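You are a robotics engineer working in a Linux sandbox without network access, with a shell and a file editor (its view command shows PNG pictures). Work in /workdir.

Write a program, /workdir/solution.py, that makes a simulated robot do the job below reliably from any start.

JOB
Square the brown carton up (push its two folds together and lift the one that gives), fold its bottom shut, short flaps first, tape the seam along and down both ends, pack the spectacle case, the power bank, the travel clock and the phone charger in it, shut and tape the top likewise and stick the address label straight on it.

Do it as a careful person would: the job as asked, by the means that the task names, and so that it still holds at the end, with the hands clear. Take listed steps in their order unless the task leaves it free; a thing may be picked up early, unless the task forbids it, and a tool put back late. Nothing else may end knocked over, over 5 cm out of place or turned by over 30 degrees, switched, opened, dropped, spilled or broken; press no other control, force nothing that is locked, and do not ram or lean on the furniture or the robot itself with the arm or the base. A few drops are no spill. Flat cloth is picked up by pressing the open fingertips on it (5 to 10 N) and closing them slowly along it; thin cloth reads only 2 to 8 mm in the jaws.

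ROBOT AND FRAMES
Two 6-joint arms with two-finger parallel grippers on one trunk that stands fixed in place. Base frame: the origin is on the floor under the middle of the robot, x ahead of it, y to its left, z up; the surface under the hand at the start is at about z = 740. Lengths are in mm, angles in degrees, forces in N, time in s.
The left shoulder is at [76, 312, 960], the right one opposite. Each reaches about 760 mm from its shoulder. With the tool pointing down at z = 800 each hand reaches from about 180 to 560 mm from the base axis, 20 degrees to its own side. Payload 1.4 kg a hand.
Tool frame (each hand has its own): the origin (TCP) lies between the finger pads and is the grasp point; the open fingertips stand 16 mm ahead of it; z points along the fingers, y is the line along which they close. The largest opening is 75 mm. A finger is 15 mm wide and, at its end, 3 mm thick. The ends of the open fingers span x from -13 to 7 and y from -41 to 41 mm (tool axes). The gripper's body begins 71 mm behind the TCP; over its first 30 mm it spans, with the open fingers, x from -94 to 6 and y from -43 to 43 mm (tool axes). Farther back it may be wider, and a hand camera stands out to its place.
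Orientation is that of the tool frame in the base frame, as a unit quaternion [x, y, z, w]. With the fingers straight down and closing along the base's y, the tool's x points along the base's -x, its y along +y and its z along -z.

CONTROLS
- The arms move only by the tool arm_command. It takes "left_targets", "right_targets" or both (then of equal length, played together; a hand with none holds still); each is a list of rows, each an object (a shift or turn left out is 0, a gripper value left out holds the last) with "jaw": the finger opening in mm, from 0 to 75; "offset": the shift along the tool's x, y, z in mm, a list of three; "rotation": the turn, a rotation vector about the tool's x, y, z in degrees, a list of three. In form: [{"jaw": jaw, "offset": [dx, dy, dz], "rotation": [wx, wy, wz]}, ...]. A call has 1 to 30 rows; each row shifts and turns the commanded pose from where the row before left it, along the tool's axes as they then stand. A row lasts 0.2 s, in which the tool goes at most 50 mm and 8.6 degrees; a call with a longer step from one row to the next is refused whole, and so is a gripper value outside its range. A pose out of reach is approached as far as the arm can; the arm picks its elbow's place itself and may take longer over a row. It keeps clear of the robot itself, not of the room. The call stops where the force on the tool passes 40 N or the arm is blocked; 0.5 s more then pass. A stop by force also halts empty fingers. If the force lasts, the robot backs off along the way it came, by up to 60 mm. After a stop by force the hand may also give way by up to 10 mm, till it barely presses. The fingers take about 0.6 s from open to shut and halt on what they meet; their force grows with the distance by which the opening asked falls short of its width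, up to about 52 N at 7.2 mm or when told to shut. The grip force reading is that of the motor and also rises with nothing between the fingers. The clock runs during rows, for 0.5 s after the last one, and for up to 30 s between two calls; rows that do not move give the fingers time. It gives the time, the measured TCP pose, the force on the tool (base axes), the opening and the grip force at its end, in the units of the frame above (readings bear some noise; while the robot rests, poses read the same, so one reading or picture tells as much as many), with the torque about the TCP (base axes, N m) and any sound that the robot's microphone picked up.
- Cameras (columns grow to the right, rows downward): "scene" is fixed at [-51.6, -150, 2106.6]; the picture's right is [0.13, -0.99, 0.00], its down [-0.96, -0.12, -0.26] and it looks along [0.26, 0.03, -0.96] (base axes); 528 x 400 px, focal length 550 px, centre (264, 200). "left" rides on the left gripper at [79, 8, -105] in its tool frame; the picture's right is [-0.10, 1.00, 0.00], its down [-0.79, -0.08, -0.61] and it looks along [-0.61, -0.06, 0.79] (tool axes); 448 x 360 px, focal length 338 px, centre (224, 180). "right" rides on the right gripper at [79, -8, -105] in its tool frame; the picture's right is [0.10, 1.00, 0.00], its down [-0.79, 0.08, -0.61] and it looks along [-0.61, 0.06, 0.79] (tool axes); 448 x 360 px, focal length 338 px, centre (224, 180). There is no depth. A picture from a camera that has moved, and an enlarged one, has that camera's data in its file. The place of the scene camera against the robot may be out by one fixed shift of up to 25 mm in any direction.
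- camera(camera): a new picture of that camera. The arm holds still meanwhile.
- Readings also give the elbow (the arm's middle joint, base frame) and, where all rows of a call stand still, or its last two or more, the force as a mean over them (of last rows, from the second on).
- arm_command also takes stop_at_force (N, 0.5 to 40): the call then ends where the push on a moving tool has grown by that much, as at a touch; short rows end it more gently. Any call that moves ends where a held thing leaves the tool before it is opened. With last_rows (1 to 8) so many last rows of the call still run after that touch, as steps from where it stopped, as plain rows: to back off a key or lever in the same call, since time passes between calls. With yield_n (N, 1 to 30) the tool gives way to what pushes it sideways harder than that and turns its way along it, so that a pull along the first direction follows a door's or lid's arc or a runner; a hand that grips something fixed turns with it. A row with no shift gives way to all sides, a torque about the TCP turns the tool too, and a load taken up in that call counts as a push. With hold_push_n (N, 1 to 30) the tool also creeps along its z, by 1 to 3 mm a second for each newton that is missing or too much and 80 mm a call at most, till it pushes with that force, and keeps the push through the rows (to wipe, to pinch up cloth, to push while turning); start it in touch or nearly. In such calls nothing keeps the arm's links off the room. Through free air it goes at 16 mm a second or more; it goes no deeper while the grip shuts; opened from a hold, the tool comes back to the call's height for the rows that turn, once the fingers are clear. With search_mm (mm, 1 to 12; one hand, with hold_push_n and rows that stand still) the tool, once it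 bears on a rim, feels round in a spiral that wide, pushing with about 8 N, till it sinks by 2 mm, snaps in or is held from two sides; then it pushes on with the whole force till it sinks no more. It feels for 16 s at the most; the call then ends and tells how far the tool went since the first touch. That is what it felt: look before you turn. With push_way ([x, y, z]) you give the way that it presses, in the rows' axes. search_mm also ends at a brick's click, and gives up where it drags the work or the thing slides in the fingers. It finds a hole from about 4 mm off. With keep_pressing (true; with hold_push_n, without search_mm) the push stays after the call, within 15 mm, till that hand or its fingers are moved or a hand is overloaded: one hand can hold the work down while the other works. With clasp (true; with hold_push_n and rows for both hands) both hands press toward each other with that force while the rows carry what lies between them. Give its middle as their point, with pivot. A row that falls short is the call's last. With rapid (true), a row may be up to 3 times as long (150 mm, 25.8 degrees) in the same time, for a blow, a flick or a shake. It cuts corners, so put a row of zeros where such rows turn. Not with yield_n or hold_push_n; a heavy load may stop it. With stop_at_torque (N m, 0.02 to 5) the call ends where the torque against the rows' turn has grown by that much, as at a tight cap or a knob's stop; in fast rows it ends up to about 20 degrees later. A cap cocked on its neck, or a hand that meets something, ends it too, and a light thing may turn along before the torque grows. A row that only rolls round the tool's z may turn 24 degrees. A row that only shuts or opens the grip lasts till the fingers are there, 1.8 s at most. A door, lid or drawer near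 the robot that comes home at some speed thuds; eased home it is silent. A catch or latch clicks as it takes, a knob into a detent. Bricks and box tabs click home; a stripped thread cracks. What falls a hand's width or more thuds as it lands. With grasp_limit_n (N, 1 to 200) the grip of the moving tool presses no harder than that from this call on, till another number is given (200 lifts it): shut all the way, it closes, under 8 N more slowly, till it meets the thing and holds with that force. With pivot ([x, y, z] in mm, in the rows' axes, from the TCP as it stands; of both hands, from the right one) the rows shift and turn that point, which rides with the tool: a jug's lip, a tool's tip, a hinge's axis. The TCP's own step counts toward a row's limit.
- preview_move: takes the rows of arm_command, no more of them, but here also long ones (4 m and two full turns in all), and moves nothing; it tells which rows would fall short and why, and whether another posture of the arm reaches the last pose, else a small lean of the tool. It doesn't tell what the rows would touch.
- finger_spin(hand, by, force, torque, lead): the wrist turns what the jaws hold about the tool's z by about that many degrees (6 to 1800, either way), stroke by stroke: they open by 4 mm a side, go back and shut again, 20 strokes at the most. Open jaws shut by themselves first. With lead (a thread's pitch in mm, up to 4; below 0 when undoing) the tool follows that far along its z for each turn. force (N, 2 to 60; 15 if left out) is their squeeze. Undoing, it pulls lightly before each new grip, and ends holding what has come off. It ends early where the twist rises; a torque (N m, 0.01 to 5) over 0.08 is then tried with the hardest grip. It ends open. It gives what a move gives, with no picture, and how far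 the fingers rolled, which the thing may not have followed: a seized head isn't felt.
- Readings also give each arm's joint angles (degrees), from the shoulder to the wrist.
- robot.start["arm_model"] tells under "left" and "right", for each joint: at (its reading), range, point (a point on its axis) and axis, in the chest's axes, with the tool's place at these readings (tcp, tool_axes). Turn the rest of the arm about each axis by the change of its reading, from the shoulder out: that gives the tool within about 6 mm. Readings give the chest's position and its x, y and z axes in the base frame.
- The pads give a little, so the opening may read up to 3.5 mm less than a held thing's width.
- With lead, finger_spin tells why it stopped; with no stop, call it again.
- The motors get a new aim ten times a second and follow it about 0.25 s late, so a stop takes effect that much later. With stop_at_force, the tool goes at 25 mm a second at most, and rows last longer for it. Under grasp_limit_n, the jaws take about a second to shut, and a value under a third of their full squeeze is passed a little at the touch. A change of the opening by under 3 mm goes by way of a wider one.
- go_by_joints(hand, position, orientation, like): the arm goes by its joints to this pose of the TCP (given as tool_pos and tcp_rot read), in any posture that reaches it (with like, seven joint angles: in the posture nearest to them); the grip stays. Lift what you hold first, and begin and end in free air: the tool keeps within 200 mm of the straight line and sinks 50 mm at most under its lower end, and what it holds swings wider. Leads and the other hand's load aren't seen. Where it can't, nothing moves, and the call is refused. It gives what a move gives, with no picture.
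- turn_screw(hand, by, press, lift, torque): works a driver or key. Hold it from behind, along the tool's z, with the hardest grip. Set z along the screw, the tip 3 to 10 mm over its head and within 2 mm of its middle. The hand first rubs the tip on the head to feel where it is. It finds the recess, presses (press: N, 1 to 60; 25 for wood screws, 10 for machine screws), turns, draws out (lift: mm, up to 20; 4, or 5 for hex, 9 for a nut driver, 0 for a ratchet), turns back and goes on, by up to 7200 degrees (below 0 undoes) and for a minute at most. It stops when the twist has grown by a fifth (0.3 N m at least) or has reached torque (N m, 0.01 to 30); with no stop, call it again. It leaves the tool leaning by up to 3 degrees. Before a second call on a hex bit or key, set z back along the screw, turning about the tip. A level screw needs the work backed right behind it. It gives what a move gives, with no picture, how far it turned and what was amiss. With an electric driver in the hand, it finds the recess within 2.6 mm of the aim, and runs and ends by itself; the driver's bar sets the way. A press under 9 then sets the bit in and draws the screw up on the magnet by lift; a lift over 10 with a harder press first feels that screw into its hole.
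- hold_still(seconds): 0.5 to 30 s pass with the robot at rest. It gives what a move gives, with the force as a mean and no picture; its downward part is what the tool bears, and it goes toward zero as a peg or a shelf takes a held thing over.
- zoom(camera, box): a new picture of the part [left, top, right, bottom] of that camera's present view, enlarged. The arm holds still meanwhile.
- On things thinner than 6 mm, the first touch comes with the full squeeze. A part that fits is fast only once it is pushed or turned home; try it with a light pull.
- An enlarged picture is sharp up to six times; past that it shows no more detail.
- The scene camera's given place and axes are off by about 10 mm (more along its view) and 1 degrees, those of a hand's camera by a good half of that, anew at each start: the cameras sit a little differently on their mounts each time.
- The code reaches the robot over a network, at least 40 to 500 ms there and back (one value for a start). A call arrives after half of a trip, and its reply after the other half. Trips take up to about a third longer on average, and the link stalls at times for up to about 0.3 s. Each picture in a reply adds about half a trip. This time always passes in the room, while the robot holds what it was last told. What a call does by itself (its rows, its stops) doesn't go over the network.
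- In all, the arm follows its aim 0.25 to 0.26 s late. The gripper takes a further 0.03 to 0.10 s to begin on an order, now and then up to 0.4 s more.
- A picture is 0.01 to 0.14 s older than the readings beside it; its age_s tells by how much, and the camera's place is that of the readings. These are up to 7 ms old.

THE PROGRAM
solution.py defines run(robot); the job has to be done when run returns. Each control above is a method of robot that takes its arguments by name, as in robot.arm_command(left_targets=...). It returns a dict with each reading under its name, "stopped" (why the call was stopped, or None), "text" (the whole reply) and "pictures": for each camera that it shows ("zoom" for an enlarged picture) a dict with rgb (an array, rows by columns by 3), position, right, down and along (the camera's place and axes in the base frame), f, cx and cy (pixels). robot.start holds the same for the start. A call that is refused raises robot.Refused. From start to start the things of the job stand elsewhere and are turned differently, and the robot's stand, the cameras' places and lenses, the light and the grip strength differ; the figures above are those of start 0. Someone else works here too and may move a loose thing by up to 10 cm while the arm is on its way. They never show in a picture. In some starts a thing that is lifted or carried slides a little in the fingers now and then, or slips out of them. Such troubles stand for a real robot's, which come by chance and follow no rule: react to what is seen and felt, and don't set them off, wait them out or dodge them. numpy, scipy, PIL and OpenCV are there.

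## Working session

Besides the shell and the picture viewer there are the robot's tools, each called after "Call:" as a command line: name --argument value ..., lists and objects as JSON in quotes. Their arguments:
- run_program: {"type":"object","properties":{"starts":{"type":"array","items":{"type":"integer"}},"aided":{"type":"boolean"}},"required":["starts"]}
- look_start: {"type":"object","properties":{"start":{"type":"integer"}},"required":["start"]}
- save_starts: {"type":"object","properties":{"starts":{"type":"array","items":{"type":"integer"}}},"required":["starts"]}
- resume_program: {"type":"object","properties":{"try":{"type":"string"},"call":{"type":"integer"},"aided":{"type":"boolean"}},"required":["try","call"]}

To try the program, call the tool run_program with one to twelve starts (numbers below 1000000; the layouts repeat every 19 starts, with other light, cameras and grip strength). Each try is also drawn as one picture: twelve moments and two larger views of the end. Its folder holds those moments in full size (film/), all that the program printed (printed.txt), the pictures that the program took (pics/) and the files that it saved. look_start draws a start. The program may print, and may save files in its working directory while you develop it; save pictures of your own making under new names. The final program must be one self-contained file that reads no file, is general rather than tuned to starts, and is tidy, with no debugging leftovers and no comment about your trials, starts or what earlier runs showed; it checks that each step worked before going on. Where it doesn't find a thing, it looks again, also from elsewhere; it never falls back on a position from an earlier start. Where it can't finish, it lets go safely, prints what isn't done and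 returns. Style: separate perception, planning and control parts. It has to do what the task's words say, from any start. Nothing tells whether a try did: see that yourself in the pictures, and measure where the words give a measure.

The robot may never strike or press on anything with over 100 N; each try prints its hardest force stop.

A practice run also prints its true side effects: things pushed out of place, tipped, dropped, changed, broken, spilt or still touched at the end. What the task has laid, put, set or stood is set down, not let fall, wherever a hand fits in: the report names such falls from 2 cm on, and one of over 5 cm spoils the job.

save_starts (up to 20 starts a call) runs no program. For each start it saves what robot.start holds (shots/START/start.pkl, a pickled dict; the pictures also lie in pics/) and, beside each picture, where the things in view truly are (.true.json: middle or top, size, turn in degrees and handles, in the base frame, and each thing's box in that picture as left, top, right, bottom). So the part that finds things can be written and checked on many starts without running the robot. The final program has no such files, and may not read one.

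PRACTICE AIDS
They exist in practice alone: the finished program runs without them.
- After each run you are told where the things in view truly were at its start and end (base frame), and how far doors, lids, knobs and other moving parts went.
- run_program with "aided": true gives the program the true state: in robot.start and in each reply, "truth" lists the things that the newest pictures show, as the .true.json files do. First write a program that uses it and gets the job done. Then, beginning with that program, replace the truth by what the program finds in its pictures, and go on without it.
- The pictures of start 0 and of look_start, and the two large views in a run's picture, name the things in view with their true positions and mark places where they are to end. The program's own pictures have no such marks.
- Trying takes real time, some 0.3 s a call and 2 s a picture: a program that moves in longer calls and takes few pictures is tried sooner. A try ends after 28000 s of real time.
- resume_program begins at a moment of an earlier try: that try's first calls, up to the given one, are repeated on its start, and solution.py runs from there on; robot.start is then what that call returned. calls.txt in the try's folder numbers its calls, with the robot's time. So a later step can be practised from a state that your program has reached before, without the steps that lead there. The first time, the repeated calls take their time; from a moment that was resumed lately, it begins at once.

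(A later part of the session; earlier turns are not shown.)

```bash
cd /workdir && cat src/60_control.py src/65_handling.py
```

```text
# ======================================================================================================
# CONTROL
# ======================================================================================================

ROW_TIME, ROW_SHIFT, ROW_TURN, ROWS_PER_CALL = 0.2, 48.0, 8.3, 30
FAST, BRISK, SLOW, CREEP = 220.0, 100.0, 40.0, 20.0     # mm a second
MAX_LEAD = 96.0     # the robot takes an arm for blocked if its command lies much farther from the tool


class Slipped(Setback):
    """A held thing has left the fingers."""


class Hand(Arm):
    """An arm under control. Its joints are soft, so a force is exerted by commanding beyond the true pose."""

    def __init__(self, name, side):
        super().__init__(name, side)
        self.aim = None
        self.goal = np.zeros(6)         # the joint angles of the aim
        self.lag = np.zeros(6)          # the part of the command that overcomes friction
        self.trim = np.zeros(6)         # the part that takes out a remaining error
        self.jaw = OPEN
        self.in_step = False            # whether the robot's commanded pose is known exactly

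    def start_afresh(self):
        self.effort = np.zeros(6)
        self.aim, self.goal, self.command = Aim(self.pose), self.joints, self.read
        self.lag, self.trim = np.zeros(6), np.zeros(6)

    def command_for(self, aim):
        """Takes up the next aim and returns the joint angles to ask for."""
        goal = self.solve(aim.pose)
        self.lag = np.clip(self.lag + 2 * (goal - self.goal), -FRICTION, FRICTION)
        self.trim = self.trim * np.exp(-np.abs(goal - self.goal).max() / 15)
        self.aim, self.goal = aim, goal
        self.effort = self.effort_for(goal, aim.force, aim.at)
        self.effort *= MAX_LEAD / max(apart(aim.pose, self.tool(goal + self.effort / STIFFNESS))[0], MAX_LEAD)
        self.effort[0] += 0.3 * self.lag[0]     # the first joint bears no weight, so its drag takes up its play
        return np.clip(self.commands_for(goal, self.effort) + self.lag + self.trim, JOINT_RANGE[0] + 1, JOINT_RANGE[1] - 1)

    def correct(self, joints=slice(None)):
        """Changes the trim so that the next command takes out what the joints fall short of their goal."""
        error = np.zeros(6)
        error[joints] = (self.goal - self.joints)[joints]
        wrong = np.abs(error) > 0.12
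        lag = np.where(wrong, np.sign(error) * FRICTION, self.lag)
        self.trim = np.clip(self.trim + wrong * error - 0.25 * (lag - self.lag), -3, 3)
        self.lag = lag

    def error(self):
        """From where the working point is meant to be to where it is."""
        return place(self.pose, self.aim.at) - place(self.aim.pose, self.aim.at)

    def felt(self):
        """The force that the working point exerts, from how far the joints lag their command."""
        bearing = self.effort_for(self.joints, (0, 0, 0), self.aim.at) / STIFFNESS
        lagging = (self.command - self.read - self.lag - bearing) / FRICTION
        model = self.levers(self.joints, self.aim.at) / (STIFFNESS * FRICTION)[:, None]
        return np.linalg.lstsq(model, lagging, rcond=None)[0]

    def here(self):
        """An aim at the pose that the tool has got to, with no force."""
        return Aim(self.pose, at=self.aim.at)


class Driver:
    """Turns aims into the robot's rows and keeps the hands up to date with its replies."""

    def __init__(self, robot):
        self.robot = robot
        self.hands = self.left, self.right = Hand('left', 1), Hand('right', -1)
        self.sounds = []
        self._take(robot.start)
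        for hand in self.hands:
            hand.start_afresh()
            hand.mount = hand.mount_in(robot.start['pictures'][hand.name])

    def _take(self, reply):
        for hand in self.hands:
            hand.read = np.delete(np.array(reply[f'{hand.name}_joint angles'], float), 2)
            hand.width = reply[f'{hand.name}_width']
        for line in reply['text'].splitlines():
            if line.startswith('heard:'):
                self.sounds += line[len('heard:'):].replace(',', ' ').split()

    def view(self, hand):
        picture = self.robot.camera(camera=hand.name)['pictures'][hand.name]
        return View(picture, hand, self.hands[hand is self.left])

    def wait(self, seconds):
        self._take(self.robot.hold_still(seconds=seconds))

    def get_in_step(self, hand):
        """Makes the robot's commanded pose known again, with the hand in free air."""
        pose = link_frames(hand.side, hand.command)[-1]
        try:
            reply = self.robot.go_by_joints(hand=hand.name, position=pose[:3, 3].tolist(),
                                            orientation=Rotation.from_matrix(pose[:3, :3]).as_quat().tolist(),
                                            like=np.insert(hand.command, 2, 0).tolist())
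        except self.robot.Refused:
            return
        self._take(reply)
        hand.in_step = not reply['stopped']

    def _rows(self, tracks):
        """For each row of the call, each hand's command and the row that leads to it."""
        commands = {hand: hand.command for hand in tracks}
        for aims in zip(*tracks.values()):
            ends = {hand: hand.command_for(aim) for hand, aim in zip(tracks, aims)}
            for count in range(1, 100):
                ways = {hand: np.linspace(commands[hand], ends[hand], count + 1) for hand in tracks}
                poses = {hand: link_frames(hand.side, ways[hand])[-1] for hand in tracks}
                steps = {hand: inv(poses[hand][:-1]) @ poses[hand][1:] for hand in tracks}
                if all(norm(step[:3, 3]) < ROW_SHIFT and norm(spin_of(step)) < ROW_TURN
                       for own in steps.values() for step in own):
                    break
            for number in range(count):
                rows = {}
                for hand, aim in zip(tracks, aims):
                    step = steps[hand][number]
                    row = {'offset': step[:3, 3].tolist(), 'rotation': spin_of(step).tolist()}
                    if aim.jaw is not None and aim.jaw != hand.jaw:
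                        row['jaw'] = hand.jaw = float(aim.jaw)
                    rows[hand] = ways[hand][number + 1], row
                yield rows
            commands = ends

    def play(self, tracks, rest=0):
        """Runs lists of aims, one aim a row, for one hand or both."""
        rows = list(self._rows({hand: aims + aims[-1:] * rest for hand, aims in tracks.items()}))
        for first in range(0, len(rows), ROWS_PER_CALL):
            batch = rows[first:first + ROWS_PER_CALL]
            reply = self.robot.arm_command(**{f'{hand.name}_targets': [row[hand][1] for row in batch]
                                              for hand in tracks})
            self._take(reply)
            if reply['stopped'] or 'out of reach' in reply['text']:
                for hand in tracks:
                    hand.start_afresh()
                    hand.in_step, hand.jaw = False, None
                raise Setback(reply['stopped'] or 'an arm fell short of its way')
            for hand in tracks:
                hand.command = batch[-1][hand][0]

    def move(self, paths, speed=SLOW, rest=0):
        """Goes straight from aim to aim. Each hand is given one aim or a list; both go in step."""
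        paths = {hand: aims if isinstance(aims, list) else [aims] for hand, aims in paths.items()}
        tracks = {hand: [hand.aim] for hand in paths}
        for aims in zip(*paths.values()):
            legs = [(tracks[hand][-1], aim) for hand, aim in zip(paths, aims)]
            length = max(max(norm(place(a.pose, b.at) - place(b.pose, b.at)), 2.5 * apart(a.pose, b.pose)[1],
                             3 * norm(vec(*a.force) - b.force)) for a, b in legs)
            count = int(length / (speed * ROW_TIME)) + 1
            for hand, (a, b) in zip(paths, legs):
                tracks[hand] += [a.towards(b, (number + 1) / count) for number in range(count)]
        self.play({hand: track[1:] for hand, track in tracks.items()}, rest)

    def swing(self, routes, jaw=None, speed=FAST, rest=0):
        """Goes by the joints through lists of postures."""
        tracks = {hand: [] for hand in routes}
        starts = {hand: hand.goal for hand in routes}
        for goals in zip(*routes.values()):
            length = 0.0
            for hand, goal in zip(routes, goals):
                poses = hand.tool(np.linspace(starts[hand], goal, 9))
                length = max(length, 8 * np.max([apart(a, b) for a, b in zip(poses, poses[1:])] * vec(1, 5.8)))
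            count = int(length / (speed * ROW_TIME)) + 1
            for hand, goal in zip(routes, goals):
                tracks[hand] += [Aim(pose, jaw) for pose in hand.tool(np.linspace(starts[hand], goal, count + 1)[1:])]
                starts[hand] = goal
        self.play(tracks, rest)

    def settle(self, *hands, tolerance=1.2):
        """In free air, corrects the hands till their working points are where they are meant to be."""
        for _ in range(3):
            astray = [hand for hand in hands if norm(hand.error()) > tolerance]
            if not astray:
                return
            for hand in astray:
                hand.correct()
            self.play({hand: [hand.aim] for hand in astray})

    def grip(self, hand, opening):
        """Opens or shuts the fingers and returns the opening that they reach."""
        hand.jaw, hand.aim = float(opening), replace(hand.aim, jaw=None)
        self._take(self.robot.arm_command(**{f'{hand.name}_targets': [{'jaw': hand.jaw}]}))
        return hand.width


class Worker:
    """Joins perception, planning and the driver into the acts that the steps of the job are made of."""

    HOVER = 70.0

    def __init__(self, robot):
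        self.rng = np.random.default_rng(0)
        self.driver = Driver(robot)
        self.hands = self.left, self.right = self.driver.hands
        self.planner = Planner(self.hands, self.rng)
        self.table = self.carton = self.leaflet = None
        self.items, self.gun, self.feeder = goods(), Gun(), Feeder()

    def note(self, thing):
        """Tells the planner where a thing or the carton now is."""
        if isinstance(thing, Carton):
            self.carton = thing
        self.planner.obstacles[thing.name] = thing.boxes()

    def both(self, aims_for):
        return {hand: aims_for(hand.side) for hand in self.hands}

    def travel(self, goals, jaw=None, ignore=(), speed=FAST, rest=0):
        """Takes one hand or both through free air to postures or aims."""
        goals = {hand: hand.solve(goal.pose) if isinstance(goal, Aim) else goal for hand, goal in goals.items()}
        widest = max([hand.width for hand in goals] + [jaw or 0])
        for hand in goals:
            if not hand.in_step and self.planner.gap(hand, hand.joints) > 15:
                self.driver.get_in_step(hand)
            if jaw is not None and jaw < widest - 5 and self.planner.room_gap(hand, goals[hand], widest) < 15:
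                self.driver.play({one: [replace(one.aim, jaw=jaw)] for one in goals}, rest=1)
                widest = jaw
        if len(goals) == 2 and self.planner.free_together(goals, widest):
            self.driver.swing({hand: [goal] for hand, goal in goals.items()}, jaw, speed, rest)
            return
        for hand in sorted(goals, key=lambda hand: -self.planner.arm_gap(hand, goals[hand])):
            self.driver.swing({hand: self.planner.route(hand, goals[hand], widest, ignore)}, jaw, speed, rest)

    def stand_aside(self, *hands):
        self.travel({hand: aside(hand.side) for hand in hands})

    def look(self, sights):
        """Takes a picture with each hand named, given (points to see, eye point) for it."""
        border = np.clip(np.mean([eye[1] for _, eye in sights.values()]), -215, 215) if len(sights) == 2 else None
        self.travel({hand: self.planner.look_posture(hand, targets, vec(*eye), border)
                     for hand, (targets, eye) in sights.items()}, OPEN, rest=2)
        return [self.driver.view(hand) for hand in sights]

    def sweep_table(self, scatter=0.0):
        views = []
        for x, *ys in ((300, 260, -150), (580, 230, -100), (580, 0, -330), (520, 100, -560), (330, 40, -500)):
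            views += self.look({hand: (vec(x, y, TABLE), vec(140 + 0.35 * x, 0.7 * y + 90 * hand.side, 1140)
                                       + scatter * self.rng.normal(size=3)) for hand, y in zip(self.hands, ys)})
        return views

    def spot(self, thing, views, near=None):
        """Looks for a thing in some views and notes it if it is there."""
        others = [other for other in (self.feeder, *self.items) if other is not thing and other.pose is not None]
        behind = [self.leaflet.corners()] * ('red' not in thing.colours)
        if 'white' in thing.colours:
            behind += [box.corners() for other in others for box in other.boxes()]
        pose, quality = find_thing(thing, views, behind, lambda spot: self.table.may_hold(spot) and (
            near is None or norm(spot - thing.solids()[0].mean(axis=0)[:2]) < near))
        dbg('spot', thing.name, round(quality, 2), vs_truth(thing, pose))
        if quality < 0.45:
            keep('miss', (thing, views, behind))
            return False
        thing.pose = pose
        self.note(thing)
        return True

    def seek(self, things):
        """Looks over the whole table for things, again from elsewhere for those that it misses."""
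        for scatter in (0, 40, 70):
            views = self.sweep_table(scatter)
            things = [thing for thing in things if not self.spot(thing, views)]
            if not things:
                return
        raise Setback('not found: ' + ', '.join(thing.name for thing in things))

    def inspect(self, hand, thing):
        """Has a close look at a thing, and looks round for it if it is no longer there."""
        middle = np.vstack(thing.solids()).mean(axis=0)
        towards = unit(vec(60, 300 * hand.side, middle[2]) - middle)
        for height, scatter in ((290, 0), (400, 0), (380, 70), (380, 70)):
            targets = np.vstack(thing.solids())[::5] + scatter * self.rng.normal(size=3) * (1, 1, 0)
            if self.spot(thing, self.look({hand: (targets, middle + 80 * towards + height * UP)}), near=200):
                return
        self.seek([thing])

    def see_carton(self, expected, loose=(), hands=None):
        """Finds the carton about where it is expected, from further places if it matches badly."""
        self.note(expected)
        frame, views = on_table(expected.x, expected.y, expected.yaw), []
        corners = np.vstack([box.corners() for box in expected.boxes()])
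        for scatter in (0, 50, 70):
            sights = {hand: (corners[hand.side * (corners[:, 1] - expected.y) > -150],
                             place(frame, (-150, 230 * hand.side, 380 + 0.45 * np.ptp(corners[:, 2])))
                             + scatter * self.rng.normal(size=3))
                      for hand in hands or self.hands}
            views += self.look(sights)
            found, quality = find_carton(expected, views, loose)
            dbg('carton', round(quality, 2), carton_vs_truth(found))
            keep('carton', (expected, views, loose, found))
            if quality > 0.55:
                self.note(found)
                return views
        raise Setback('the carton is not as it should be')

    def hover(self, hand, thing, grip):
        """Brings the open hand over its grip on a thing; tells whether a last look finds the thing still there."""
        planned = thing.pose
        self.travel({hand: Aim(planned @ grip).moved(self.HOVER * UP)}, OPEN, rest=2)
        if not self.spot(thing, [self.driver.view(hand)], near=130):
            return False
        turned = heading(inv(planned) @ thing.pose)
        thing.pose = thing.pose @ rz(wrap(turned, thing.symmetry) - turned)
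        distance, angle = apart(planned @ grip, thing.pose @ grip)
        return distance < 15 and angle < 12

    def grasp(self, hand, thing, grip):
        """From over the grip, goes down and shuts the fingers on a thing."""
        aim = Aim(thing.pose @ grip, thing.jaw, at=(0, 0, 0))
        self.driver.move({hand: aim.moved(38 * UP)}, BRISK)
        self.driver.settle(hand, tolerance=2)
        self.driver.move({hand: aim})
        landed = hand.error()[2] > 9
        if not landed:
            self.driver.settle(hand, tolerance=2)
        dbg('grasp', hand.error())
        if landed or abs(self.driver.grip(hand, 0) + 1.5 - thing.width) > 4.5:
            self.let_go(hand, thing.jaw)
            raise Setback(f'the {thing.name} was not gripped')

    def let_go(self, hand, jaw):
        hand.load = Load()
        self.driver.move({hand: hand.here()})
        self.driver.grip(hand, jaw)
        self.driver.move({hand: hand.aim.moved(self.HOVER * UP)}, BRISK)

    def lift(self, hand, thing, grip):
        self.planner.obstacles.pop(thing.name, None)
        hand.load = thing.load(grip)
        self.driver.move({hand: hand.aim.moved(self.HOVER * UP)}, BRISK)

    def set_down(self, hand, thing, grip, pose):
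        """Carries a held thing to a pose on the table and lets go of it there."""
        aim = Aim(pose @ grip, at=(0, 0, 0))
        self.travel({hand: aim.moved(self.HOVER * UP)}, speed=1.5 * BRISK)
        self.driver.move({hand: aim.moved(18 * UP)}, BRISK)
        self.driver.move({hand: aim.moved(-6 * UP)}, 1.5 * CREEP)
        self.let_go(hand, thing.jaw)
        thing.pose = pose
        self.note(thing)

    def crowding(self, thing, pose, zones=(), room=35):
        """A cost for laying a thing at a pose: over the table's edge, in a zone to keep free or close to others."""
        corners = np.vstack([box.corners()[::2] for box in thing.boxes(pose)])
        points = (corners[:, None] + corners).reshape(-1, 3) / 2 + 10 * UP
        others = [box for other in (self.feeder, self.gun, self.carton, *self.items) if other is not thing
                  for box in self.planner.obstacles.get(other.name, ())] + [self.leaflet]
        return (shortfall(self.table.room(corners), 8) + shortfall(min(box.distance(points).min() for box in others), room)
                + sum(shortfall(zone.distance(points).min(), 12) for zone in zones))

    def best_side(self, hand, item, pose, grip):
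        """Of the grips that are alike by an item's symmetry, the easiest with the item at a pose, and its cost."""
        grips = [rz(angle) @ grip for angle in range(0, 360, item.symmetry)]
        costs = [self.planner.strain({hand: [Aim(pose @ one, item.jaw).moved(up * UP) for up in (0, self.HOVER)]},
                                     (item.name,), ('table',), alone=True)
                 if abs(hand.solve(pose @ one)[5]) < 140 else np.inf for one in grips]
        return grips[np.argmin(costs)], min(costs)

    def plan_shift(self, hand, item, starts, penalty):
        """The grip and the pose for moving an item to about one of some places (x, y, yaw)."""
        plans = []
        for quarters, (x, y, yaw) in product(range(0, 4, item.symmetry // 90), starts):
            def paths(x, y, yaw, tilt, roll):
                grip = item_grip(item, quarters, tilt, roll)
                return {hand: [Aim(pose @ grip, item.jaw).moved(up * UP) for up in (0, self.HOVER)
                               for pose in (item.pose, on_table(x, y, yaw - 90 * quarters))]}

            if abs(hand.solve(item.pose @ item_grip(item, quarters))[5]) < 120 - 30 * (item.symmetry == 90):
                settings = dict(x=(x, 30), y=(y, 30), yaw=(yaw, 40), tilt=(0, 18), roll=(0, 6))
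                chosen, cost = self.planner.best(
                    paths, settings, lambda x, y, yaw, **_: penalty(on_table(x, y, yaw)),
                    ignore=(item.name,), touching=('table',), alone=True)
                plans.append((item_grip(item, quarters, chosen['tilt'], chosen['roll']),
                              on_table(chosen['x'], chosen['y'], chosen['yaw'] - 90 * quarters), cost))
        dbg('shift plan', item.name, np.array([plan[2] for plan in plans]))
        return min(plans, key=lambda plan: plan[2])[:2]

    def move_item(self, hand, item, spots, penalty):
        """Moves an item to near that one of some spots at which a penalty is least."""
        starts = sorted([(*spot, yaw) for spot in spots for yaw in (0, -45, -90, 45)],
                        key=lambda start: penalty(on_table(*start)))[:2]
        self.set_down(hand, item, *self.pick_up(hand, item, lambda: self.plan_shift(hand, item, starts, penalty)))

    def pick_up(self, hand, item, plan):
        """Lifts an item by the grip that `plan` gives first; plans anew if the item is found to have moved."""
        for _ in range(4):
            grip, *further = plan()
            if self.hover(hand, item, grip):
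                self.grasp(hand, item, grip)
                self.lift(hand, item, grip)
                return (grip, *further)
            self.inspect(hand, item)
        raise Setback(f'the {item.name} does not stay where it is seen')
```

```bash
cd /workdir && cat src/70_job.py
```

```text
# ======================================================================================================
# THE JOB
# ======================================================================================================

class Job(Worker):
    """The steps of the job."""

    def __init__(self, robot):
        super().__init__(robot)
        self.station = None         # where the carton stands while it is worked on
        self.gun_home = None
        self.views = []             # the pictures taken for the calibration

    def calibrate(self):
        """Learns the arms' and the cameras' errors from pictures of the leaflet, and where that stands."""
        obstacles = self.planner.obstacles
        obstacles['unseen things'] = [Box(shift(600, 0, TABLE), vec(600, 1500, 100))]
        obstacles['leaflet'] = [Box(shift(830, -250, TABLE), vec(300, 350, 300))]
        obstacles['unseen back'] = [Box(shift(740, 0, 1000), vec(100, 1500, 900))]
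        calibration, views, target = Calibration(self.hands), [], vec(600, -230, TABLE + 130)
        for _ in range(3):
            tours = [self.planner.varied_look_postures(hand, target, 11) for hand in self.hands]
            for postures in zip(*tours):
                self.travel(dict(zip(self.hands, postures)), OPEN, rest=2)
                views += [self.driver.view(hand) for hand in self.hands]
            matches = matched_features(views)
            miss = calibration.fit(views, matches)
            self.leaflet = find_leaflet(feature_points(views, matches, 0.8), 3, self.rng)
            dbg('cal', len(matches[0]), '%.2f' % miss, self.leaflet.pose[:3, 3], self.leaflet.half, self.leaflet.pose[:3, 2] * 10, T('carton leaflet'))
            if self.leaflet and len(matches[0]) > 1500 and miss < 0.8:
                obstacles['leaflet'] = [self.leaflet]
                obstacles['unseen back'] = [Box(shift(self.leaflet.pose[0, 3] + 210, 0, 1000), vec(100, 1500, 900))]
                self.views = views
                return
            target = self.leaflet.pose[:3, 3] if self.leaflet else target + (0, 200, 0)
        raise Setback('the cameras could not be calibrated')

    def leaflet_foot(self, y):
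        """The x at which the leaflet meets the table."""
        normal, middle = self.leaflet.pose[:3, 2], self.leaflet.pose[:3, 3]
        return middle[0] - normal[1:] @ (vec(y, TABLE) - middle[1:]) / normal[0]

    def survey(self):
        """Finds the table's edges and all the things."""
        views = self.sweep_table()
        Calibration(self.hands).fit(self.views + views, matched_features(self.views + views))
        self.views = []
        for hand in self.hands:
            hand.table_tint = table_tint([view for view in views if view.arm is hand])
        self.table = TableTop(views, self.leaflet.pose[0, 3] + 20)
        keep('survey', (views, self.leaflet))
        dbg('table', self.table.outline.min(0), self.table.outline.max(0))
        missing = [thing for thing in (self.feeder, self.gun, *self.items) if not self.spot(thing, views)]
        if missing:
            self.seek(missing)
        self.gun_home = self.gun.pose
        middle = self.leaflet.pose[1, 3]
        rough, _ = find_carton(Carton(self.leaflet_foot(middle) - 170, middle), views, roam=120)
        self.note(rough)
        self.lay_out()

    def lay_out(self):
        """Chooses the carton's station, in reach of both arms between the table's edge and the leaflet."""
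        right_end = self.table.outline[:, 0, 1].min()
        self.planner.obstacles['unseen things'] = [Box(shift(700, right_end - 215, TABLE), vec(700, 200, 200))]
        y = -122.0
        x = next(x for x in range(415, 600, 5) if self.table.room([(x - WIDTH / 2, y)]) > 22)
        self.station = min(x, self.leaflet_foot(y) - WIDTH / 2 - 16), y, 1.5
        dbg('station', self.station)

    def make_room(self):
        """Moves aside the items that lie where the hands and the carton will need to be."""
        fold = on_table(self.carton.x, self.carton.y, self.carton.yaw) @ shift(y=Squaring.FOLD)
        zones = [Box(fold @ shift(30, -100), vec(80, 210, 200)), Box(fold @ shift(0, -100), vec(135, 140, 200)),
                 Box(on_table(*self.station) @ shift(-20, -100), vec(125, 270, 200))]
        for item in sorted(self.items, key=lambda item: -item.pose[1, 3]):
            if min(zone.distance(item.solids()[0]).min() for zone in zones) < 0:
                self.stand_aside(self.right)
                self.move_item(self.left, item, product(range(240, 560, 30), range(40, 400, 30)),
                               lambda pose: self.crowding(item, pose, zones) + norm(pose[:2, 3] - (340, 200)) / 200)

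    def plan_squaring(self):
        def paths(**settings):
            way = Squaring(self.carton, **settings)
            return {self.left: [way.left(12, 40), way.left(12, 2), way.left(0, 2, (0, -18, -2)), way.left(angle=60),
                                way.left(angle=95)],
                    self.right: [way.right(20, 40), way.right(20, 2), way.right(0, 8, (0, 18, 0)), way.right(angle=60),
                                 way.right(angle=95)]}

        settings = dict(x=(0, 20), left_tilt=(35, 8), left_late_tilt=(53, 4), left_lean=(-5, 15), right_tilt=(35, 5),
                        right_lean=(-8, 12))
        chosen, cost = self.planner.best(paths, settings, ignore=('carton',), touching=('table',))
        dbg('squaring', chosen, cost)
        return Squaring(self.carton, **chosen)

    def square_up(self):
        """Pushes the folds together, lifts the right one and carries it well past square, as the card springs back."""
        left, right, move = self.left, self.right, self.driver.move
        self.see_carton(self.carton)
        way = self.plan_squaring()

        def tips():
            return place(inv(way.frame), [left.tip, right.tip])

        self.travel({left: way.left(12, 45), right: way.right(16, 45)}, 0)
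        move({left: way.left(12, 12), right: way.right(16, 12)}, BRISK)
        move({left: way.left(12, -2, (0, 0, -3)), right: way.right(16, -2, (0, 0, -3))}, CREEP, rest=1)
        (_, stop, left_level), (_, _, right_level) = tips()
        dbg('levels', tips().ravel())
        move({right: way.right(14, right_level + 7)}, CREEP)
        self.driver.settle(right, tolerance=0.8)
        move({right: way.right(6, right_level + 7)}, CREEP)
        self.driver.settle(right, tolerance=0.8)
        way.left_fold = stop
        move({right: way.right(-3, right_level + 7, (0, 2, 0))}, CREEP)
        at_left, at_right = tips()
        dbg('contact', tips().ravel())
        out = stop - at_right[1] - 2 * way.FOLD

        def both(angle, force):
            push = force * way.diagonal(angle)
            return {left: way.left(0, left_level, -push - 2 * UP, angle),
                    right: way.right(out, right_level + np.interp(angle, (0, 90), (7, -2)), push, angle)}

        for angle, force in ((0, 18), (10, 18), (18, 14), (28, 9), (40, 5), (60, 2), (75, 2), (90, 2)):
            move(both(angle, force), rest=2 * (force > 15))
            dbg(angle, force, tips().ravel(), tr())
            if np.abs(right.error() @ way.frame[:3, :3])[1] > 45:
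                move({hand: hand.here() for hand in self.hands}, BRISK)
                move({hand: hand.aim.moved((0, 20 * hand.side, 50)) for hand in self.hands})
                raise Setback('the fingers slid off the fold')

        def over(angle, force):
            return way.right(out, right_level - 2, force * unit(vec(0, cos(angle), -sin(angle) - 2 * (angle > 136))), angle)

        move({right: over(95, 4)})
        move({left: [left.here(), left.here().moved(along(way.frame, 0, 25, 50))]})
        move({left: left.aim.moved(along(way.frame, -30, 130, 80))}, BRISK)
        move({right: [over(angle, 4 - (angle > 136)) for angle in (105, 115, 125, 135, 141, 146)]})
        dbg('over', tips().ravel(), tr())
        self.driver.wait(16)
        move({right: [over(angle, 0) for angle in (135, 125, 105, 85)]})
        move({right: right.aim.moved(along(way.frame, 0, -50, 40))})
        x, y, _ = place(way.frame, (0, way.left_fold - LENGTH / 2 - 10, 0))
        self.see_carton(replace(self.carton, x=x, y=y, corner=87.0), loose=(10,))
        if self.carton.corner < 78:
            raise Setback('the carton sprang back')

    def stationed(self, carton, turned=0.0):
        """The carton as it would be at its station, drawn back from there if it would touch the leaflet."""
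        x, y, yaw = self.station
        placed = replace(carton, x=x, y=y, yaw=yaw + turned, corner=90.0)
        return replace(placed, x=x + min(self.leaflet_foot(y) - 10 - np.vstack(placed.solids())[:, 0].max(), 0))

    def at_station(self, slack=1.0):
        distance, angle = apart(self.carton.pose, self.stationed(self.carton).pose)
        return distance < 12 * slack and angle < 2 * slack and abs(self.carton.corner - 90) < 4

    def set_straight(self, slack=1.0):
        """Clasps the carton and sets it down again till it stands square at its station."""
        for _ in range(3):
            if not self.at_station(slack):
                self.tumble(0)

    def tumble(self, angle=90, **outcome):
        """Turns the carton over by an angle and sets it down at its station."""
        def way_for(yaw, **settings):
            return Tumble(self.carton, self.stationed(replace(self.carton, **outcome), yaw * angle / 90), angle, **settings)

        def paths(**settings):
            way = way_for(**settings)
            return self.both(lambda side: way.approach(side)[:1] + way.carry(side)[::2] + way.leave(side)[2:])

        def penalty(**settings):
            return 2 * shortfall(self.leaflet.distance(way_for(**settings).swept()).min(), 8 + angle / 9)

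        chosen, cost = self.planner.best(paths, dict(Tumble.SETTINGS, yaw=(0, 14)), penalty, ignore=('carton',))
        dbg('tumble', chosen, cost)
        if cost > 15 and angle and not self.at_station(2):
            self.tumble(0)
            return self.tumble(angle, **outcome)
        way = way_for(**chosen)
        self.travel(self.both(lambda side: way.approach(side)[0]), way.JAW)
        self.driver.move(self.both(lambda side: way.approach(side)[1:] + way.carry(side)[:2]))
        span = norm(self.left.tip - self.right.tip)
        dbg('span', span, self.left.error(), self.right.error(), tr())
        self.driver.move(self.both(lambda side: way.carry(side)[2:-2]), 70)
        dbg('turned', norm(self.left.tip - self.right.tip), self.left.error(), self.right.error(), tr())
        self.driver.move(self.both(lambda side: way.carry(side)[-2:]), CREEP)
        dbg('down', norm(self.left.tip - self.right.tip), self.left.error(), self.right.error(), tr())
        self.driver.move(self.both(way.leave))
        self.see_carton(way.after, loose=(5,))

    def shift_gun(self, pose_for, settings, paths_for=lambda pose: []):
        """Lifts the gun a little and lays it down at the best of the poses that some settings give."""
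        def paths(tilt, **others):
            pose = pose_for(**others)
            return {self.right: [Aim(at @ gun_grip(tilt), Gun.JAW) for at in (self.gun.pose, pose)] + paths_for(pose)}

        def plan():
            chosen, cost = self.planner.best(
                paths, dict(tilt=(0, 15), **settings), lambda tilt, **others: self.gun_crowding(pose_for(**others)),
                ignore=(self.gun.name,), touching=('table',), alone=True)
            dbg('gun shift', chosen, cost)
            return gun_grip(chosen.pop('tilt')), pose_for(**chosen)

        self.set_down(self.right, self.gun, *self.pick_up(self.right, self.gun, plan))

    def gun_crowding(self, pose):
        centres, radii = place(pose, Gun.SPHERES[:, :3]), Gun.SPHERES[:, 3]
        flat = on_table(self.carton.x, self.carton.y, self.carton.yaw)
        others = [self.leaflet, *self.planner.obstacles['unseen things'], Box(on_table(*self.station), vec(130, 250, 200)),
                  Box(flat, vec(110, Squaring.FOLD + 85, 200))]
        return (shortfall(self.table.room([place(pose, Gun.MASS_CENTRE)]), 40)
                + shortfall(min((box.distance(centres) - radii).min() for box in others), 25))

    def ready_gun(self):
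        """Turns the gun on the table, if need be, so that the wrist can take it the way round that taping needs."""
        def taking(pose):
            return [Aim(pose @ Taping.GRIP, Gun.JAW).moved(up * UP) for up in (0, self.HOVER)]

        def pose_for(x, y, turned):
            return shift(x, y) @ self.gun.pose @ shift(*Gun.ROLL) @ rz(turned) @ shift(*-vec(*Gun.ROLL))

        strain = self.planner.strain({self.right: taking(self.gun.pose)}, (self.gun.name,), ('table',), alone=True)
        if strain + self.gun_crowding(self.gun.pose) > 1:
            self.shift_gun(pose_for, dict(x=(0, 60), y=(0, 60), turned=(20, 30)), lambda pose: taking(pose @ rz(-3)))

    def return_gun(self):
        """Lays the gun back as it was found."""
        distance, angle = apart(self.gun.pose @ shift(*Gun.MASS_CENTRE), self.gun_home @ shift(*Gun.MASS_CENTRE))
        if distance > 20 or angle > 10:
            self.shift_gun(lambda: self.gun_home, {})

    def fold(self, folding):
        """Folds two opposite flaps in, far and long enough for their creases to take a set."""
        self.set_straight(2)
        chosen, cost = self.planner.best(lambda **settings: self.both(folding(self.carton, **settings).outline),
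                                         folding.SETTINGS, lambda **settings: folding(self.carton, **settings).penalty(),
                                         ignore=('carton',))
        dbg('fold', chosen, cost)
        way = folding(self.carton, **chosen)
        self.travel(self.both(way.approach), 0)
        for stage in way.STAGES:
            self.driver.move(self.both(lambda side: way.aim(side, *stage)))
            dbg(stage, self.left.error(), self.right.error(), tr())
        self.driver.wait(8)
        self.driver.move(self.both(way.leave))
        dbg('left', tr())
        self.see_carton(way.folded_to(way.RESTING), loose=(3, 15, 15))

    def hold_shut(self):
        """Presses both long flaps down with the left fingers, one on each side of the seam."""
        self.set_straight()
        chosen, cost = self.planner.best(lambda **settings: {self.left: holding_down(self.carton, **settings)},
                                         dict(tilt=(42, 5)), ignore=('carton',), alone=True)
        dbg('hold', chosen, cost)
        first, *further = holding_down(self.carton, **chosen)
        self.travel({self.left: first}, first.jaw)
        for aim in further:
            self.driver.move({self.left: aim})
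            dbg('hold', self.left.error(), tr())
        self.see_carton(replace(self.carton, flaps=(90,) * 4), hands=[self.right])

    def roll(self, aims, speed=SLOW):
        """Rolls the gun along a part of its way and makes sure that the roller has got there."""
        self.driver.move({self.right: aims}, speed, rest=1)
        dbg('roll', place(inv(self.carton.top), place(self.right.pose, self.right.aim.at)), self.right.error(), ''.join(s[0] for s in self.driver.sounds), tr())
        if norm(self.right.error()) > 20:
            raise Setback('the roller left its way')

    def tape(self):
        """Lays one strip up the right wall, along the seam and down the left wall."""
        way = self.plan_taping()
        self.pick_up(self.right, self.gun, lambda: (way.grip,))
        far, near = way.approach()
        self.travel({self.right: far}, speed=1.5 * BRISK)
        self.driver.move({self.right: near})
        self.driver.settle(self.right, tolerance=1.5)
        self.lay_strip(way)
        self.set_down(self.right, self.gun, way.grip, self.gun.pose)
        self.see_carton(self.carton)

    def lay_strip(self, way):
        left, right, move = self.left, self.right, self.driver.move
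        (over, *pinning), (easing, *parting) = way.pinning(), way.parting()
        self.roll(way.up_the_wall())
        self.roll(way.onto_the_top(), CREEP)
        self.roll(way.first_half())
        keep('gun', (self.driver.view(left), right.pose @ inv(way.grip), self.carton))
        move({left: [left.here(), left.here().moved((0, 25, 35))]})
        self.stand_aside(left)
        self.roll(way.second_half())
        self.roll(way.off_the_top(), CREEP)
        self.travel({left: over}, 0)
        move({left: pinning})
        self.roll(way.down_the_wall(), 1.5 * CREEP)
        move({right: easing})
        move({left: [left.here(), over]})
        self.stand_aside(left)
        self.roll(parting)

    def plan_taping(self):
        def paths(**settings):
            way = Taping(self.carton, **settings)
            self.right.load = self.gun.load(way.grip)
            over, _, pressing = way.pinning()
            return {self.left: [aside(1), aside(1), over, pressing, pressing],
                    self.right: [way.up_the_wall()[1], *way.off_the_top()[::2], *way.down_the_wall()]}

        chosen, cost = self.planner.best(paths, Taping.SETTINGS, ignore=(self.gun.name,), touching=('carton', 'table'))
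        dbg('taping', chosen, cost)
        self.right.load = Load()
        return Taping(self.carton, **chosen)

    def pack(self, item):
        """Sets an item down in its place in the carton. The left hand fetches it if the right one cannot reach it."""
        slot = Packing.SLOTS[item.name]

        def packing():
            chosen, cost = self.planner.best(
                lambda **settings: {self.right: Packing(self.carton, item, **settings).way_in()},
                dict(tilt=(slot.tilt, 10), roll=(6, 4), offset=(slot.offset, item.size[0] / 8)),
                ignore=(item.name,), touching=('table', *Packing.SLOTS), alone=True)
            dbg('packing', item.name, chosen, cost)
            return Packing(self.carton, item, **chosen)

        way = packing()
        if self.best_side(self.right, item, item.pose, way.grip)[1] > 3:
            def penalty(pose):
                return self.crowding(item, pose, room=25) + self.best_side(self.right, item, pose, way.grip)[1]

            self.stand_aside(self.right)
            self.move_item(self.left, item, product(range(240, 480, 30), range(10, 170, 30)), penalty)
        self.stand_aside(self.left)
        self.pick_up(self.right, item, lambda: self.best_side(self.right, item, item.pose, way.grip))
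        entry, *further, last = way.way_in()
        self.travel({self.right: entry}, speed=1.5 * BRISK)
        self.driver.settle(self.right, tolerance=2)
        self.driver.move({self.right: further}, 1.5 * SLOW)
        self.driver.settle(self.right, tolerance=2)
        self.driver.move({self.right: last.moved(-5 * UP)}, CREEP)
        dbg('placed', self.right.error(), tr(item.name, 'brown carton'))
        self.right.load = Load()
        self.driver.grip(self.right, item.size[1] + 9)
        self.driver.move({self.right: [*further[::-1], entry]}, 1.5 * SLOW)
        dbg('out', tr(item.name, 'brown carton'))
        item.pose = way.pose
        self.note(item)
        self.see_carton(self.carton)

    def stick_label(self):
        """The left hand lays the label on the top; the right one pins its far end and then presses it on."""
        left, right, move = self.left, self.right, self.driver.move
        self.inspect(left, self.feeder)
        plans = []
        for flip in (-1, 1):
            def paths(**settings):
                way = Labelling(self.feeder, self.carton, flip, **settings)
                return {left: way.to_feeder() + way.from_feeder() + way.laying() + way.leaving()}

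            chosen, cost = self.planner.best(paths, Labelling.SETTINGS, ignore=(self.feeder.name, 'carton'), alone=True)
            dbg('label', flip, chosen, cost)
            plans.append((Labelling(self.feeder, self.carton, flip, **chosen), cost))
        way, _ = min(plans, key=lambda plan: plan[1])
        self.stand_aside(right)
        first, *further = way.to_feeder()
        self.travel({left: first}, first.jaw)
        move({left: further})
        self.driver.settle(left)
        self.driver.grip(left, 0)
        move({left: way.from_feeder()})
        left.load = way.load()
        dbg('taken', tr('address label'))
        first, *further = way.laying()
        self.travel({left: first}, speed=BRISK)
        self.driver.settle(left)
        move({left: further}, CREEP)
        left.load = Load()
        dbg('laid', left.error(), tr('address label', 'brown carton'))
        chosen, cost = self.planner.best(lambda **settings: {right: way.pressing(38, 0, **settings)},
                                         dict(tilt=(25, 10), lean=(-10, 15)), touching=('carton',))
        dbg('press', chosen, cost)
        over, *down = way.pressing(38, 0, **chosen)
        self.travel({right: over}, 0)
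        move({right: down})
        self.driver.grip(left, 10)
        move({left: way.leaving()}, CREEP)
        dbg('left', left.error(), tr('address label', 'brown carton'))
        self.stand_aside(left)
        move({right: [down[0], over]})
        for x in (0, -38):
            over, *down = way.pressing(x, 0, **chosen)
            move({right: [over, *down]}, rest=2)
            move({right: [down[0], over]})
        dbg('pressed', tr('address label', 'brown carton'))
        self.see_carton(self.carton)

    def steps(self):
        def shutting(end):
            return [(f'folding the short {end} flaps', lambda: self.fold(ShortFolding)),
                    (f'folding the long {end} flaps', lambda: self.fold(LongFolding)),
                    (f'holding the {end} shut', self.hold_shut), (f'taping the {end}', self.tape)]

        return [('calibrating', self.calibrate), ('finding the things', self.survey), ('making room', self.make_room),
                ('laying the tape gun ready', self.ready_gun), ('squaring the carton up', self.square_up),
                ('standing it up', lambda: self.tumble(lying=False)), *shutting('bottom'),
                ('laying the carton down', lambda: self.tumble(lying=True, other_end_shut=True, flaps=(0,) * 4)),
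                ('standing it on its bottom', lambda: self.tumble(lying=False)),
                *[(f'packing the {item.name}', lambda item=item: self.pack(item)) for item in self.items],
                *shutting('top'), ('sticking the label on', self.stick_label), ('laying the tape gun back', self.return_gun)]


def run(robot):
    job = Job(robot)
    for name, step in job.steps():
        step()
```

```bash
cd /workdir && cat build.sh dev/harness.py dev/l dev/py dev/exp.sh dev/ed.py; ls dev; ls runs | tail -8
```

```text
#!/bin/bash
# build.sh "dict(stop=3)"  -> development build;  build.sh final -> the finished file
cd /workdir
if [ "$1" = final ]; then cat src/*.py | grep -v -E '^\s*(dbg|keep)\(' > solution.py
else (echo "import os; os.environ['OMP_NUM_THREADS']=os.environ['OPENBLAS_NUM_THREADS']='1'"; cat src/*.py; sed "s|__CFG__|${1:-dict()}|" dev/harness.py; cat dev/patch.py 2>/dev/null) > solution.py; cp solution.py dev/sol.py; fi
python3 -c "import ast;ast.parse(open('solution.py').read())"

# ---- development harness (not part of the final file) ----
import os, pickle, time, sys, traceback, hashlib, json, io
np.set_printoptions(precision=1, suppress=True, linewidth=200)
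cv2.setNumThreads(1)
CFG = __CFG__
class _H: n = 0; truth = {}; log = None; last = None; t0 = time.time(); k = 0
def _f(a): return '%.1f' % a if isinstance(a, (float, np.floating)) else '{' + ' '.join(f'{k}={_f(v)}' for k, v in a.items()) + '}' if isinstance(a, dict) else str(a)
def dbg(*a): print('#', _H.n, *map(_f, a), file=_H.log, flush=True)
class _P(pickle.Pickler):
    def persistent_id(s, o):
        if isinstance(o, _Spy): return '@robot'
        if isinstance(o, type) and globals().get(o.__name__) is o and o.__module__ == __name__: return o.__name__
class _U(pickle.Unpickler):
    def persistent_load(s, k): return getattr(_H, 'spy', None) if k == '@robot' else globals()[k]
def _dump(o, f):
    with open(f, 'wb') as g: _P(g).dump(o)
def _load(f): return _U(open(f, 'rb')).load()
def keep(name, data):
    _H.k += 1; _dump((data, _H.truth), f'k_{_H.n:04d}_{name}.pkl')
def _key(r): return hashlib.md5(repr([round(r['clock'], 0) * 0, r['left_joint angles'], r['right_joint angles']]).encode()).hexdigest()[:12]
def T(name): return _H.truth.get(name)
def tr(*names):
    o = []
    for k, t in _H.truth.items():
        if 'now' in t and abs(t['now']) > 2.5 and not names: o.append(''.join(w[0] for w in k.split()) + ':%.0f' % t['now'] + '?' * (t['n'] < _H.n))
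        if k in names or (k == 'brown carton' and not names): o.append('%s %d,%d,%d y%d t%d' % (k[-6:], *t['centre'], t['yaw'], t['tilt']) + '?' * (t['n'] < _H.n))
    return ' '.join(sorted(o))
def vs_truth(th, pose):
    t = T(th.name) or T('red ' + th.name)
    if pose is None: return 'none'
    p = place(pose, (-141.5, 51, 0) if 'gun' in th.name else (0, 0, 0))[:2]; o = '%.0f,%.0f/%.0f' % (*p, heading(pose))
    return o + (' err %.1f,%.1f/%.1f' % (*(p - t['centre'][:2]), wrap(heading(pose) - t['yaw'] - 90 * ('gun' not in th.name), th.symmetry)) if t else '')
def carton_vs_truth(c):
    o = '%.0f,%.0f/%.1f c%.1f f%s' % (c.x, c.y, c.yaw, c.corner, np.round(c.flaps).astype(int)); t = T('brown carton')
    if not t: return o
    e = min((c.wall(k)[0][:3, 3] - t['centre'] for k in (0, 1)), key=norm)
    return o + ' err %s | %s' % (e, tr())
class _Spy:
    def __init__(s, r): s._r = r; s.start = r.start; s.Refused = r.Refused; s._see(r.start)
    def _see(s, r):
        for t in r.get('truth') or []: _H.truth[t['name'].replace('brown carton ', '')] = dict(t, n=_H.n)
        if 'left_tool_pos' in r: _H.last = r
    def __getattr__(s, name):
        def call(**kw):
            try: r = getattr(s._r, name)(**kw)
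            except s.Refused as e: dbg('REFUSED', name, e); raise
            _H.n += 1; s._see(r)
            ex = ' | '.join(l for l in r['text'].split('\n') if not l.startswith(('left_', 'right_', 'chest', 'clock', 'left joints', 'right joints', 'stops so far')))
            if name not in ('camera', 'zoom', 'preview_move'): print(_H.n, name[:3], ' '.join(f"{h[0]}{np.round(r[h+'_tool_pos']).astype(int).tolist()} w{r[h+'_width']:.0f}".replace(', ', ',') for h in ('left', 'right') if h + '_targets' in kw or kw.get('hand') == h), tr(), '!! ' + ex if ex else '', file=_H.log, flush=True)
            return r
        return call
def run(robot):
    _H.log = open('log.txt', 'w'); _H.spy = spy = _Spy(robot); first = 0
    if robot.start['clock'] > 0:
        f = CFG.get('state') or f'/workdir/states/{_key(robot.start)}.pkl'
        job, first, _H.n, _H.truth = _load(f); spy._see(robot.start); job.driver._take(robot.start); first = CFG.get('first', first)
    else: job = Job(spy)
    if 'patch' in globals(): patch(job)
    for k, (name, step) in list(enumerate(job.steps()))[first:CFG.get('stop')]:
        dbg('STEP', k, name)
        try: job.attempt(step) if CFG.get('retry') else step()
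        except Exception as e:
            dbg(traceback.format_exc()); print('FAIL', k, name, _H.n, repr(e)[:200]); break
        job.driver.wait(0.5)
        _dump((job, k + 1, _H.n, _H.truth), f'/workdir/states/{_key(_H.last)}.pkl'); _dump((job, k + 1, _H.n, _H.truth), f'state_{k + 1}.pkl')
        print(f'{k + 1}@{_H.n}', end=' '); dbg('DONE', k, 'clock', _H.last['clock'], 'real', time.time() - _H.t0, 'cpu', time.process_time())
    print('real', round(time.time() - _H.t0), 'cpu', round(time.process_time()))
def explain(P, paths, ignore=(), touching=(), alone=False):
    o = []; J = {}; W = {}
    for arm, aims in paths.items():
        J[arm] = q = arm.solve(np.array([a.pose for a in aims])); W[arm] = w = max(arm.width if a.jaw is None else a.jaw for a in aims)
        l = q + arm.effort_for(q, [a.force for a in aims], aims[0].at) / STIFFNESS
        for tag, z in (('', q), ('*', l)):
            m = np.minimum(z - arm.offsets - JOINT_RANGE[0], JOINT_RANGE[1] - z + arm.offsets); i, j = np.unravel_index(m.argmin(), m.shape)
            if m.min() < 5 and (not tag or np.abs(l - q)[i].max() > 1): o.append(f'{arm.name[0]}{i}{tag}J{j + 1}={z[i, j]:.0f}')
        for n in P.obstacles:
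            if n in ignore: continue
            g = P.room_gap(arm, l if n == 'robot' else q, w, set(P.obstacles) - {n}, touching)
            if g.min() < 7:
                c, r = arm.spheres(q[g.argmin()], w); s = np.abs(np.min([b.distance(c) - r for b in P.obstacles[n]], 0) - g.min()).argmin()
                o.append(f'{arm.name[0]}{g.argmin()}s{s}:{n[-7:]}={g.min():.0f}')
    if not alone:
        a = next(iter(paths)); b = P.other(a); g = P.arm_gap(a, J[a], W[a], J.get(b), W.get(b))
        if g.min() < 8: o.append(f'arms{g.argmin()}={g.min():.0f}')
    return ' '.join(o)
class _C(float): pass
_best = Planner.best
def _best2(P, paths_for, settings, penalty=None, **k):
    ch, c = _best(P, paths_for, settings, penalty, **k); c = _C(c); c.why = explain(P, paths_for(**ch), **k) + (' pen%.1f' % penalty(**ch) if penalty else ''); return ch, c
Planner.best = _best2
_f0 = _f
def _f(a): return '%.1f %s' % (a, a.why) if isinstance(a, _C) else _f0(a)
def snap(job, name):
    job.driver.wait(0.5); _dump((job, 0, _H.n, _H.truth), f'/workdir/states/{name}.pkl'); print(name, '@', _H.n)
def zoom_at(job, camera, point, half, name):
    p = job.driver.robot.camera(camera=camera)['pictures'][camera]; d = np.array(point) - p['position']; z = d @ p['along']
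    u, v, h = p['cx'] + p['f'] * (d @ p['right']) / z, p['cy'] + p['f'] * (d @ p['down']) / z, p['f'] * half / z
    H, W = np.shape(p['rgb'])[:2]; box = [int(max(u - h, 0)), int(max(v - .8 * h, 0)), int(min(u + h, W)), int(min(v + .8 * h, H))]
    cv2.imwrite(f'z_{name}.png', np.array(job.driver.robot.zoom(camera=camera, box=box)['pictures']['zoom']['rgb'], np.uint8)[..., ::-1])
#!/bin/bash
# short log of the last run
/workdir/dev/lg.sh "$1" "${2:-!!|^# }" 260 | sed -E 's/ (bw|rw|lbf|rbf):[0-9]+\??//g; s/\[ +/[/g; s/  +/ /g' | grep -v '!! heard: [a-z, ]*$' | cut -c1-${3:-170}
#!/bin/bash
# py < script : runs a script with the development helpers
cd /workdir; (echo "import sys; sys.path.insert(0,'/workdir/dev'); from st import *"; cat) > /tmp/_s$$.py; python3 /tmp/_s$$.py "$@"
#!/bin/bash
# exp.sh "cfg" < patch : one-off development build with a patch
cd /workdir; ./build.sh "$1"; cat >> solution.py
import glob,sys
def rep(old,new,n=1):
    hits=[(f,open(f).read()) for f in sorted(glob.glob('/workdir/src/*.py'))]; hits=[(f,s) for f,s in hits if old in s]
    c=sum(s.count(old) for f,s in hits)
    if c==0 or (n and c!=n): print('!!! %d hits for: %s'%(c,old[:70])); return
    for f,s in hits: open(f,'w').write(s.replace(old,new))
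def fn(name,new):
    """replace a whole def/class (found by its first words) by new text"""
    import re
    for f in sorted(glob.glob('/workdir/src/*.py')):
        L=open(f).read().split('\n')
        for i,l in enumerate(L):
            if re.match(r'\s*(def|class) '+re.escape(name)+r'\b',l):
                ind=len(l)-len(l.lstrip()); j=i+1
                while j<len(L) and (not L[j].strip() or len(L[j])-len(L[j].lstrip())>ind): j+=1
                while not L[j-1].strip(): j-=1
                open(f,'w').write('\n'.join(L[:i]+(new.strip('\n').split('\n') if new else [])+L[j+(0 if new else 1+(ind==0)):])); return
    print('!!! no',name)
__pycache__
acc.py
acc2.py
acc3.py
cal.py
cal2.py
cal3.py
cal4.py
cal5.py
cal6.py
dry.py
dryrun.py
ed.py
exp.sh
geo.py
gun.py
harness.py
k0.py
kin.py
l
lab.py
lg.sh
mont.py
p_tape.py
pic.py
prev.py
prev2.py
py
show.sh
sol.py
st.py
t.py
tint.py
vc.py
vlast.py
vw.py
069_start9
070_start9
071_start9
072_start9
073_start9
074_start9
075_start9
076_start9
```

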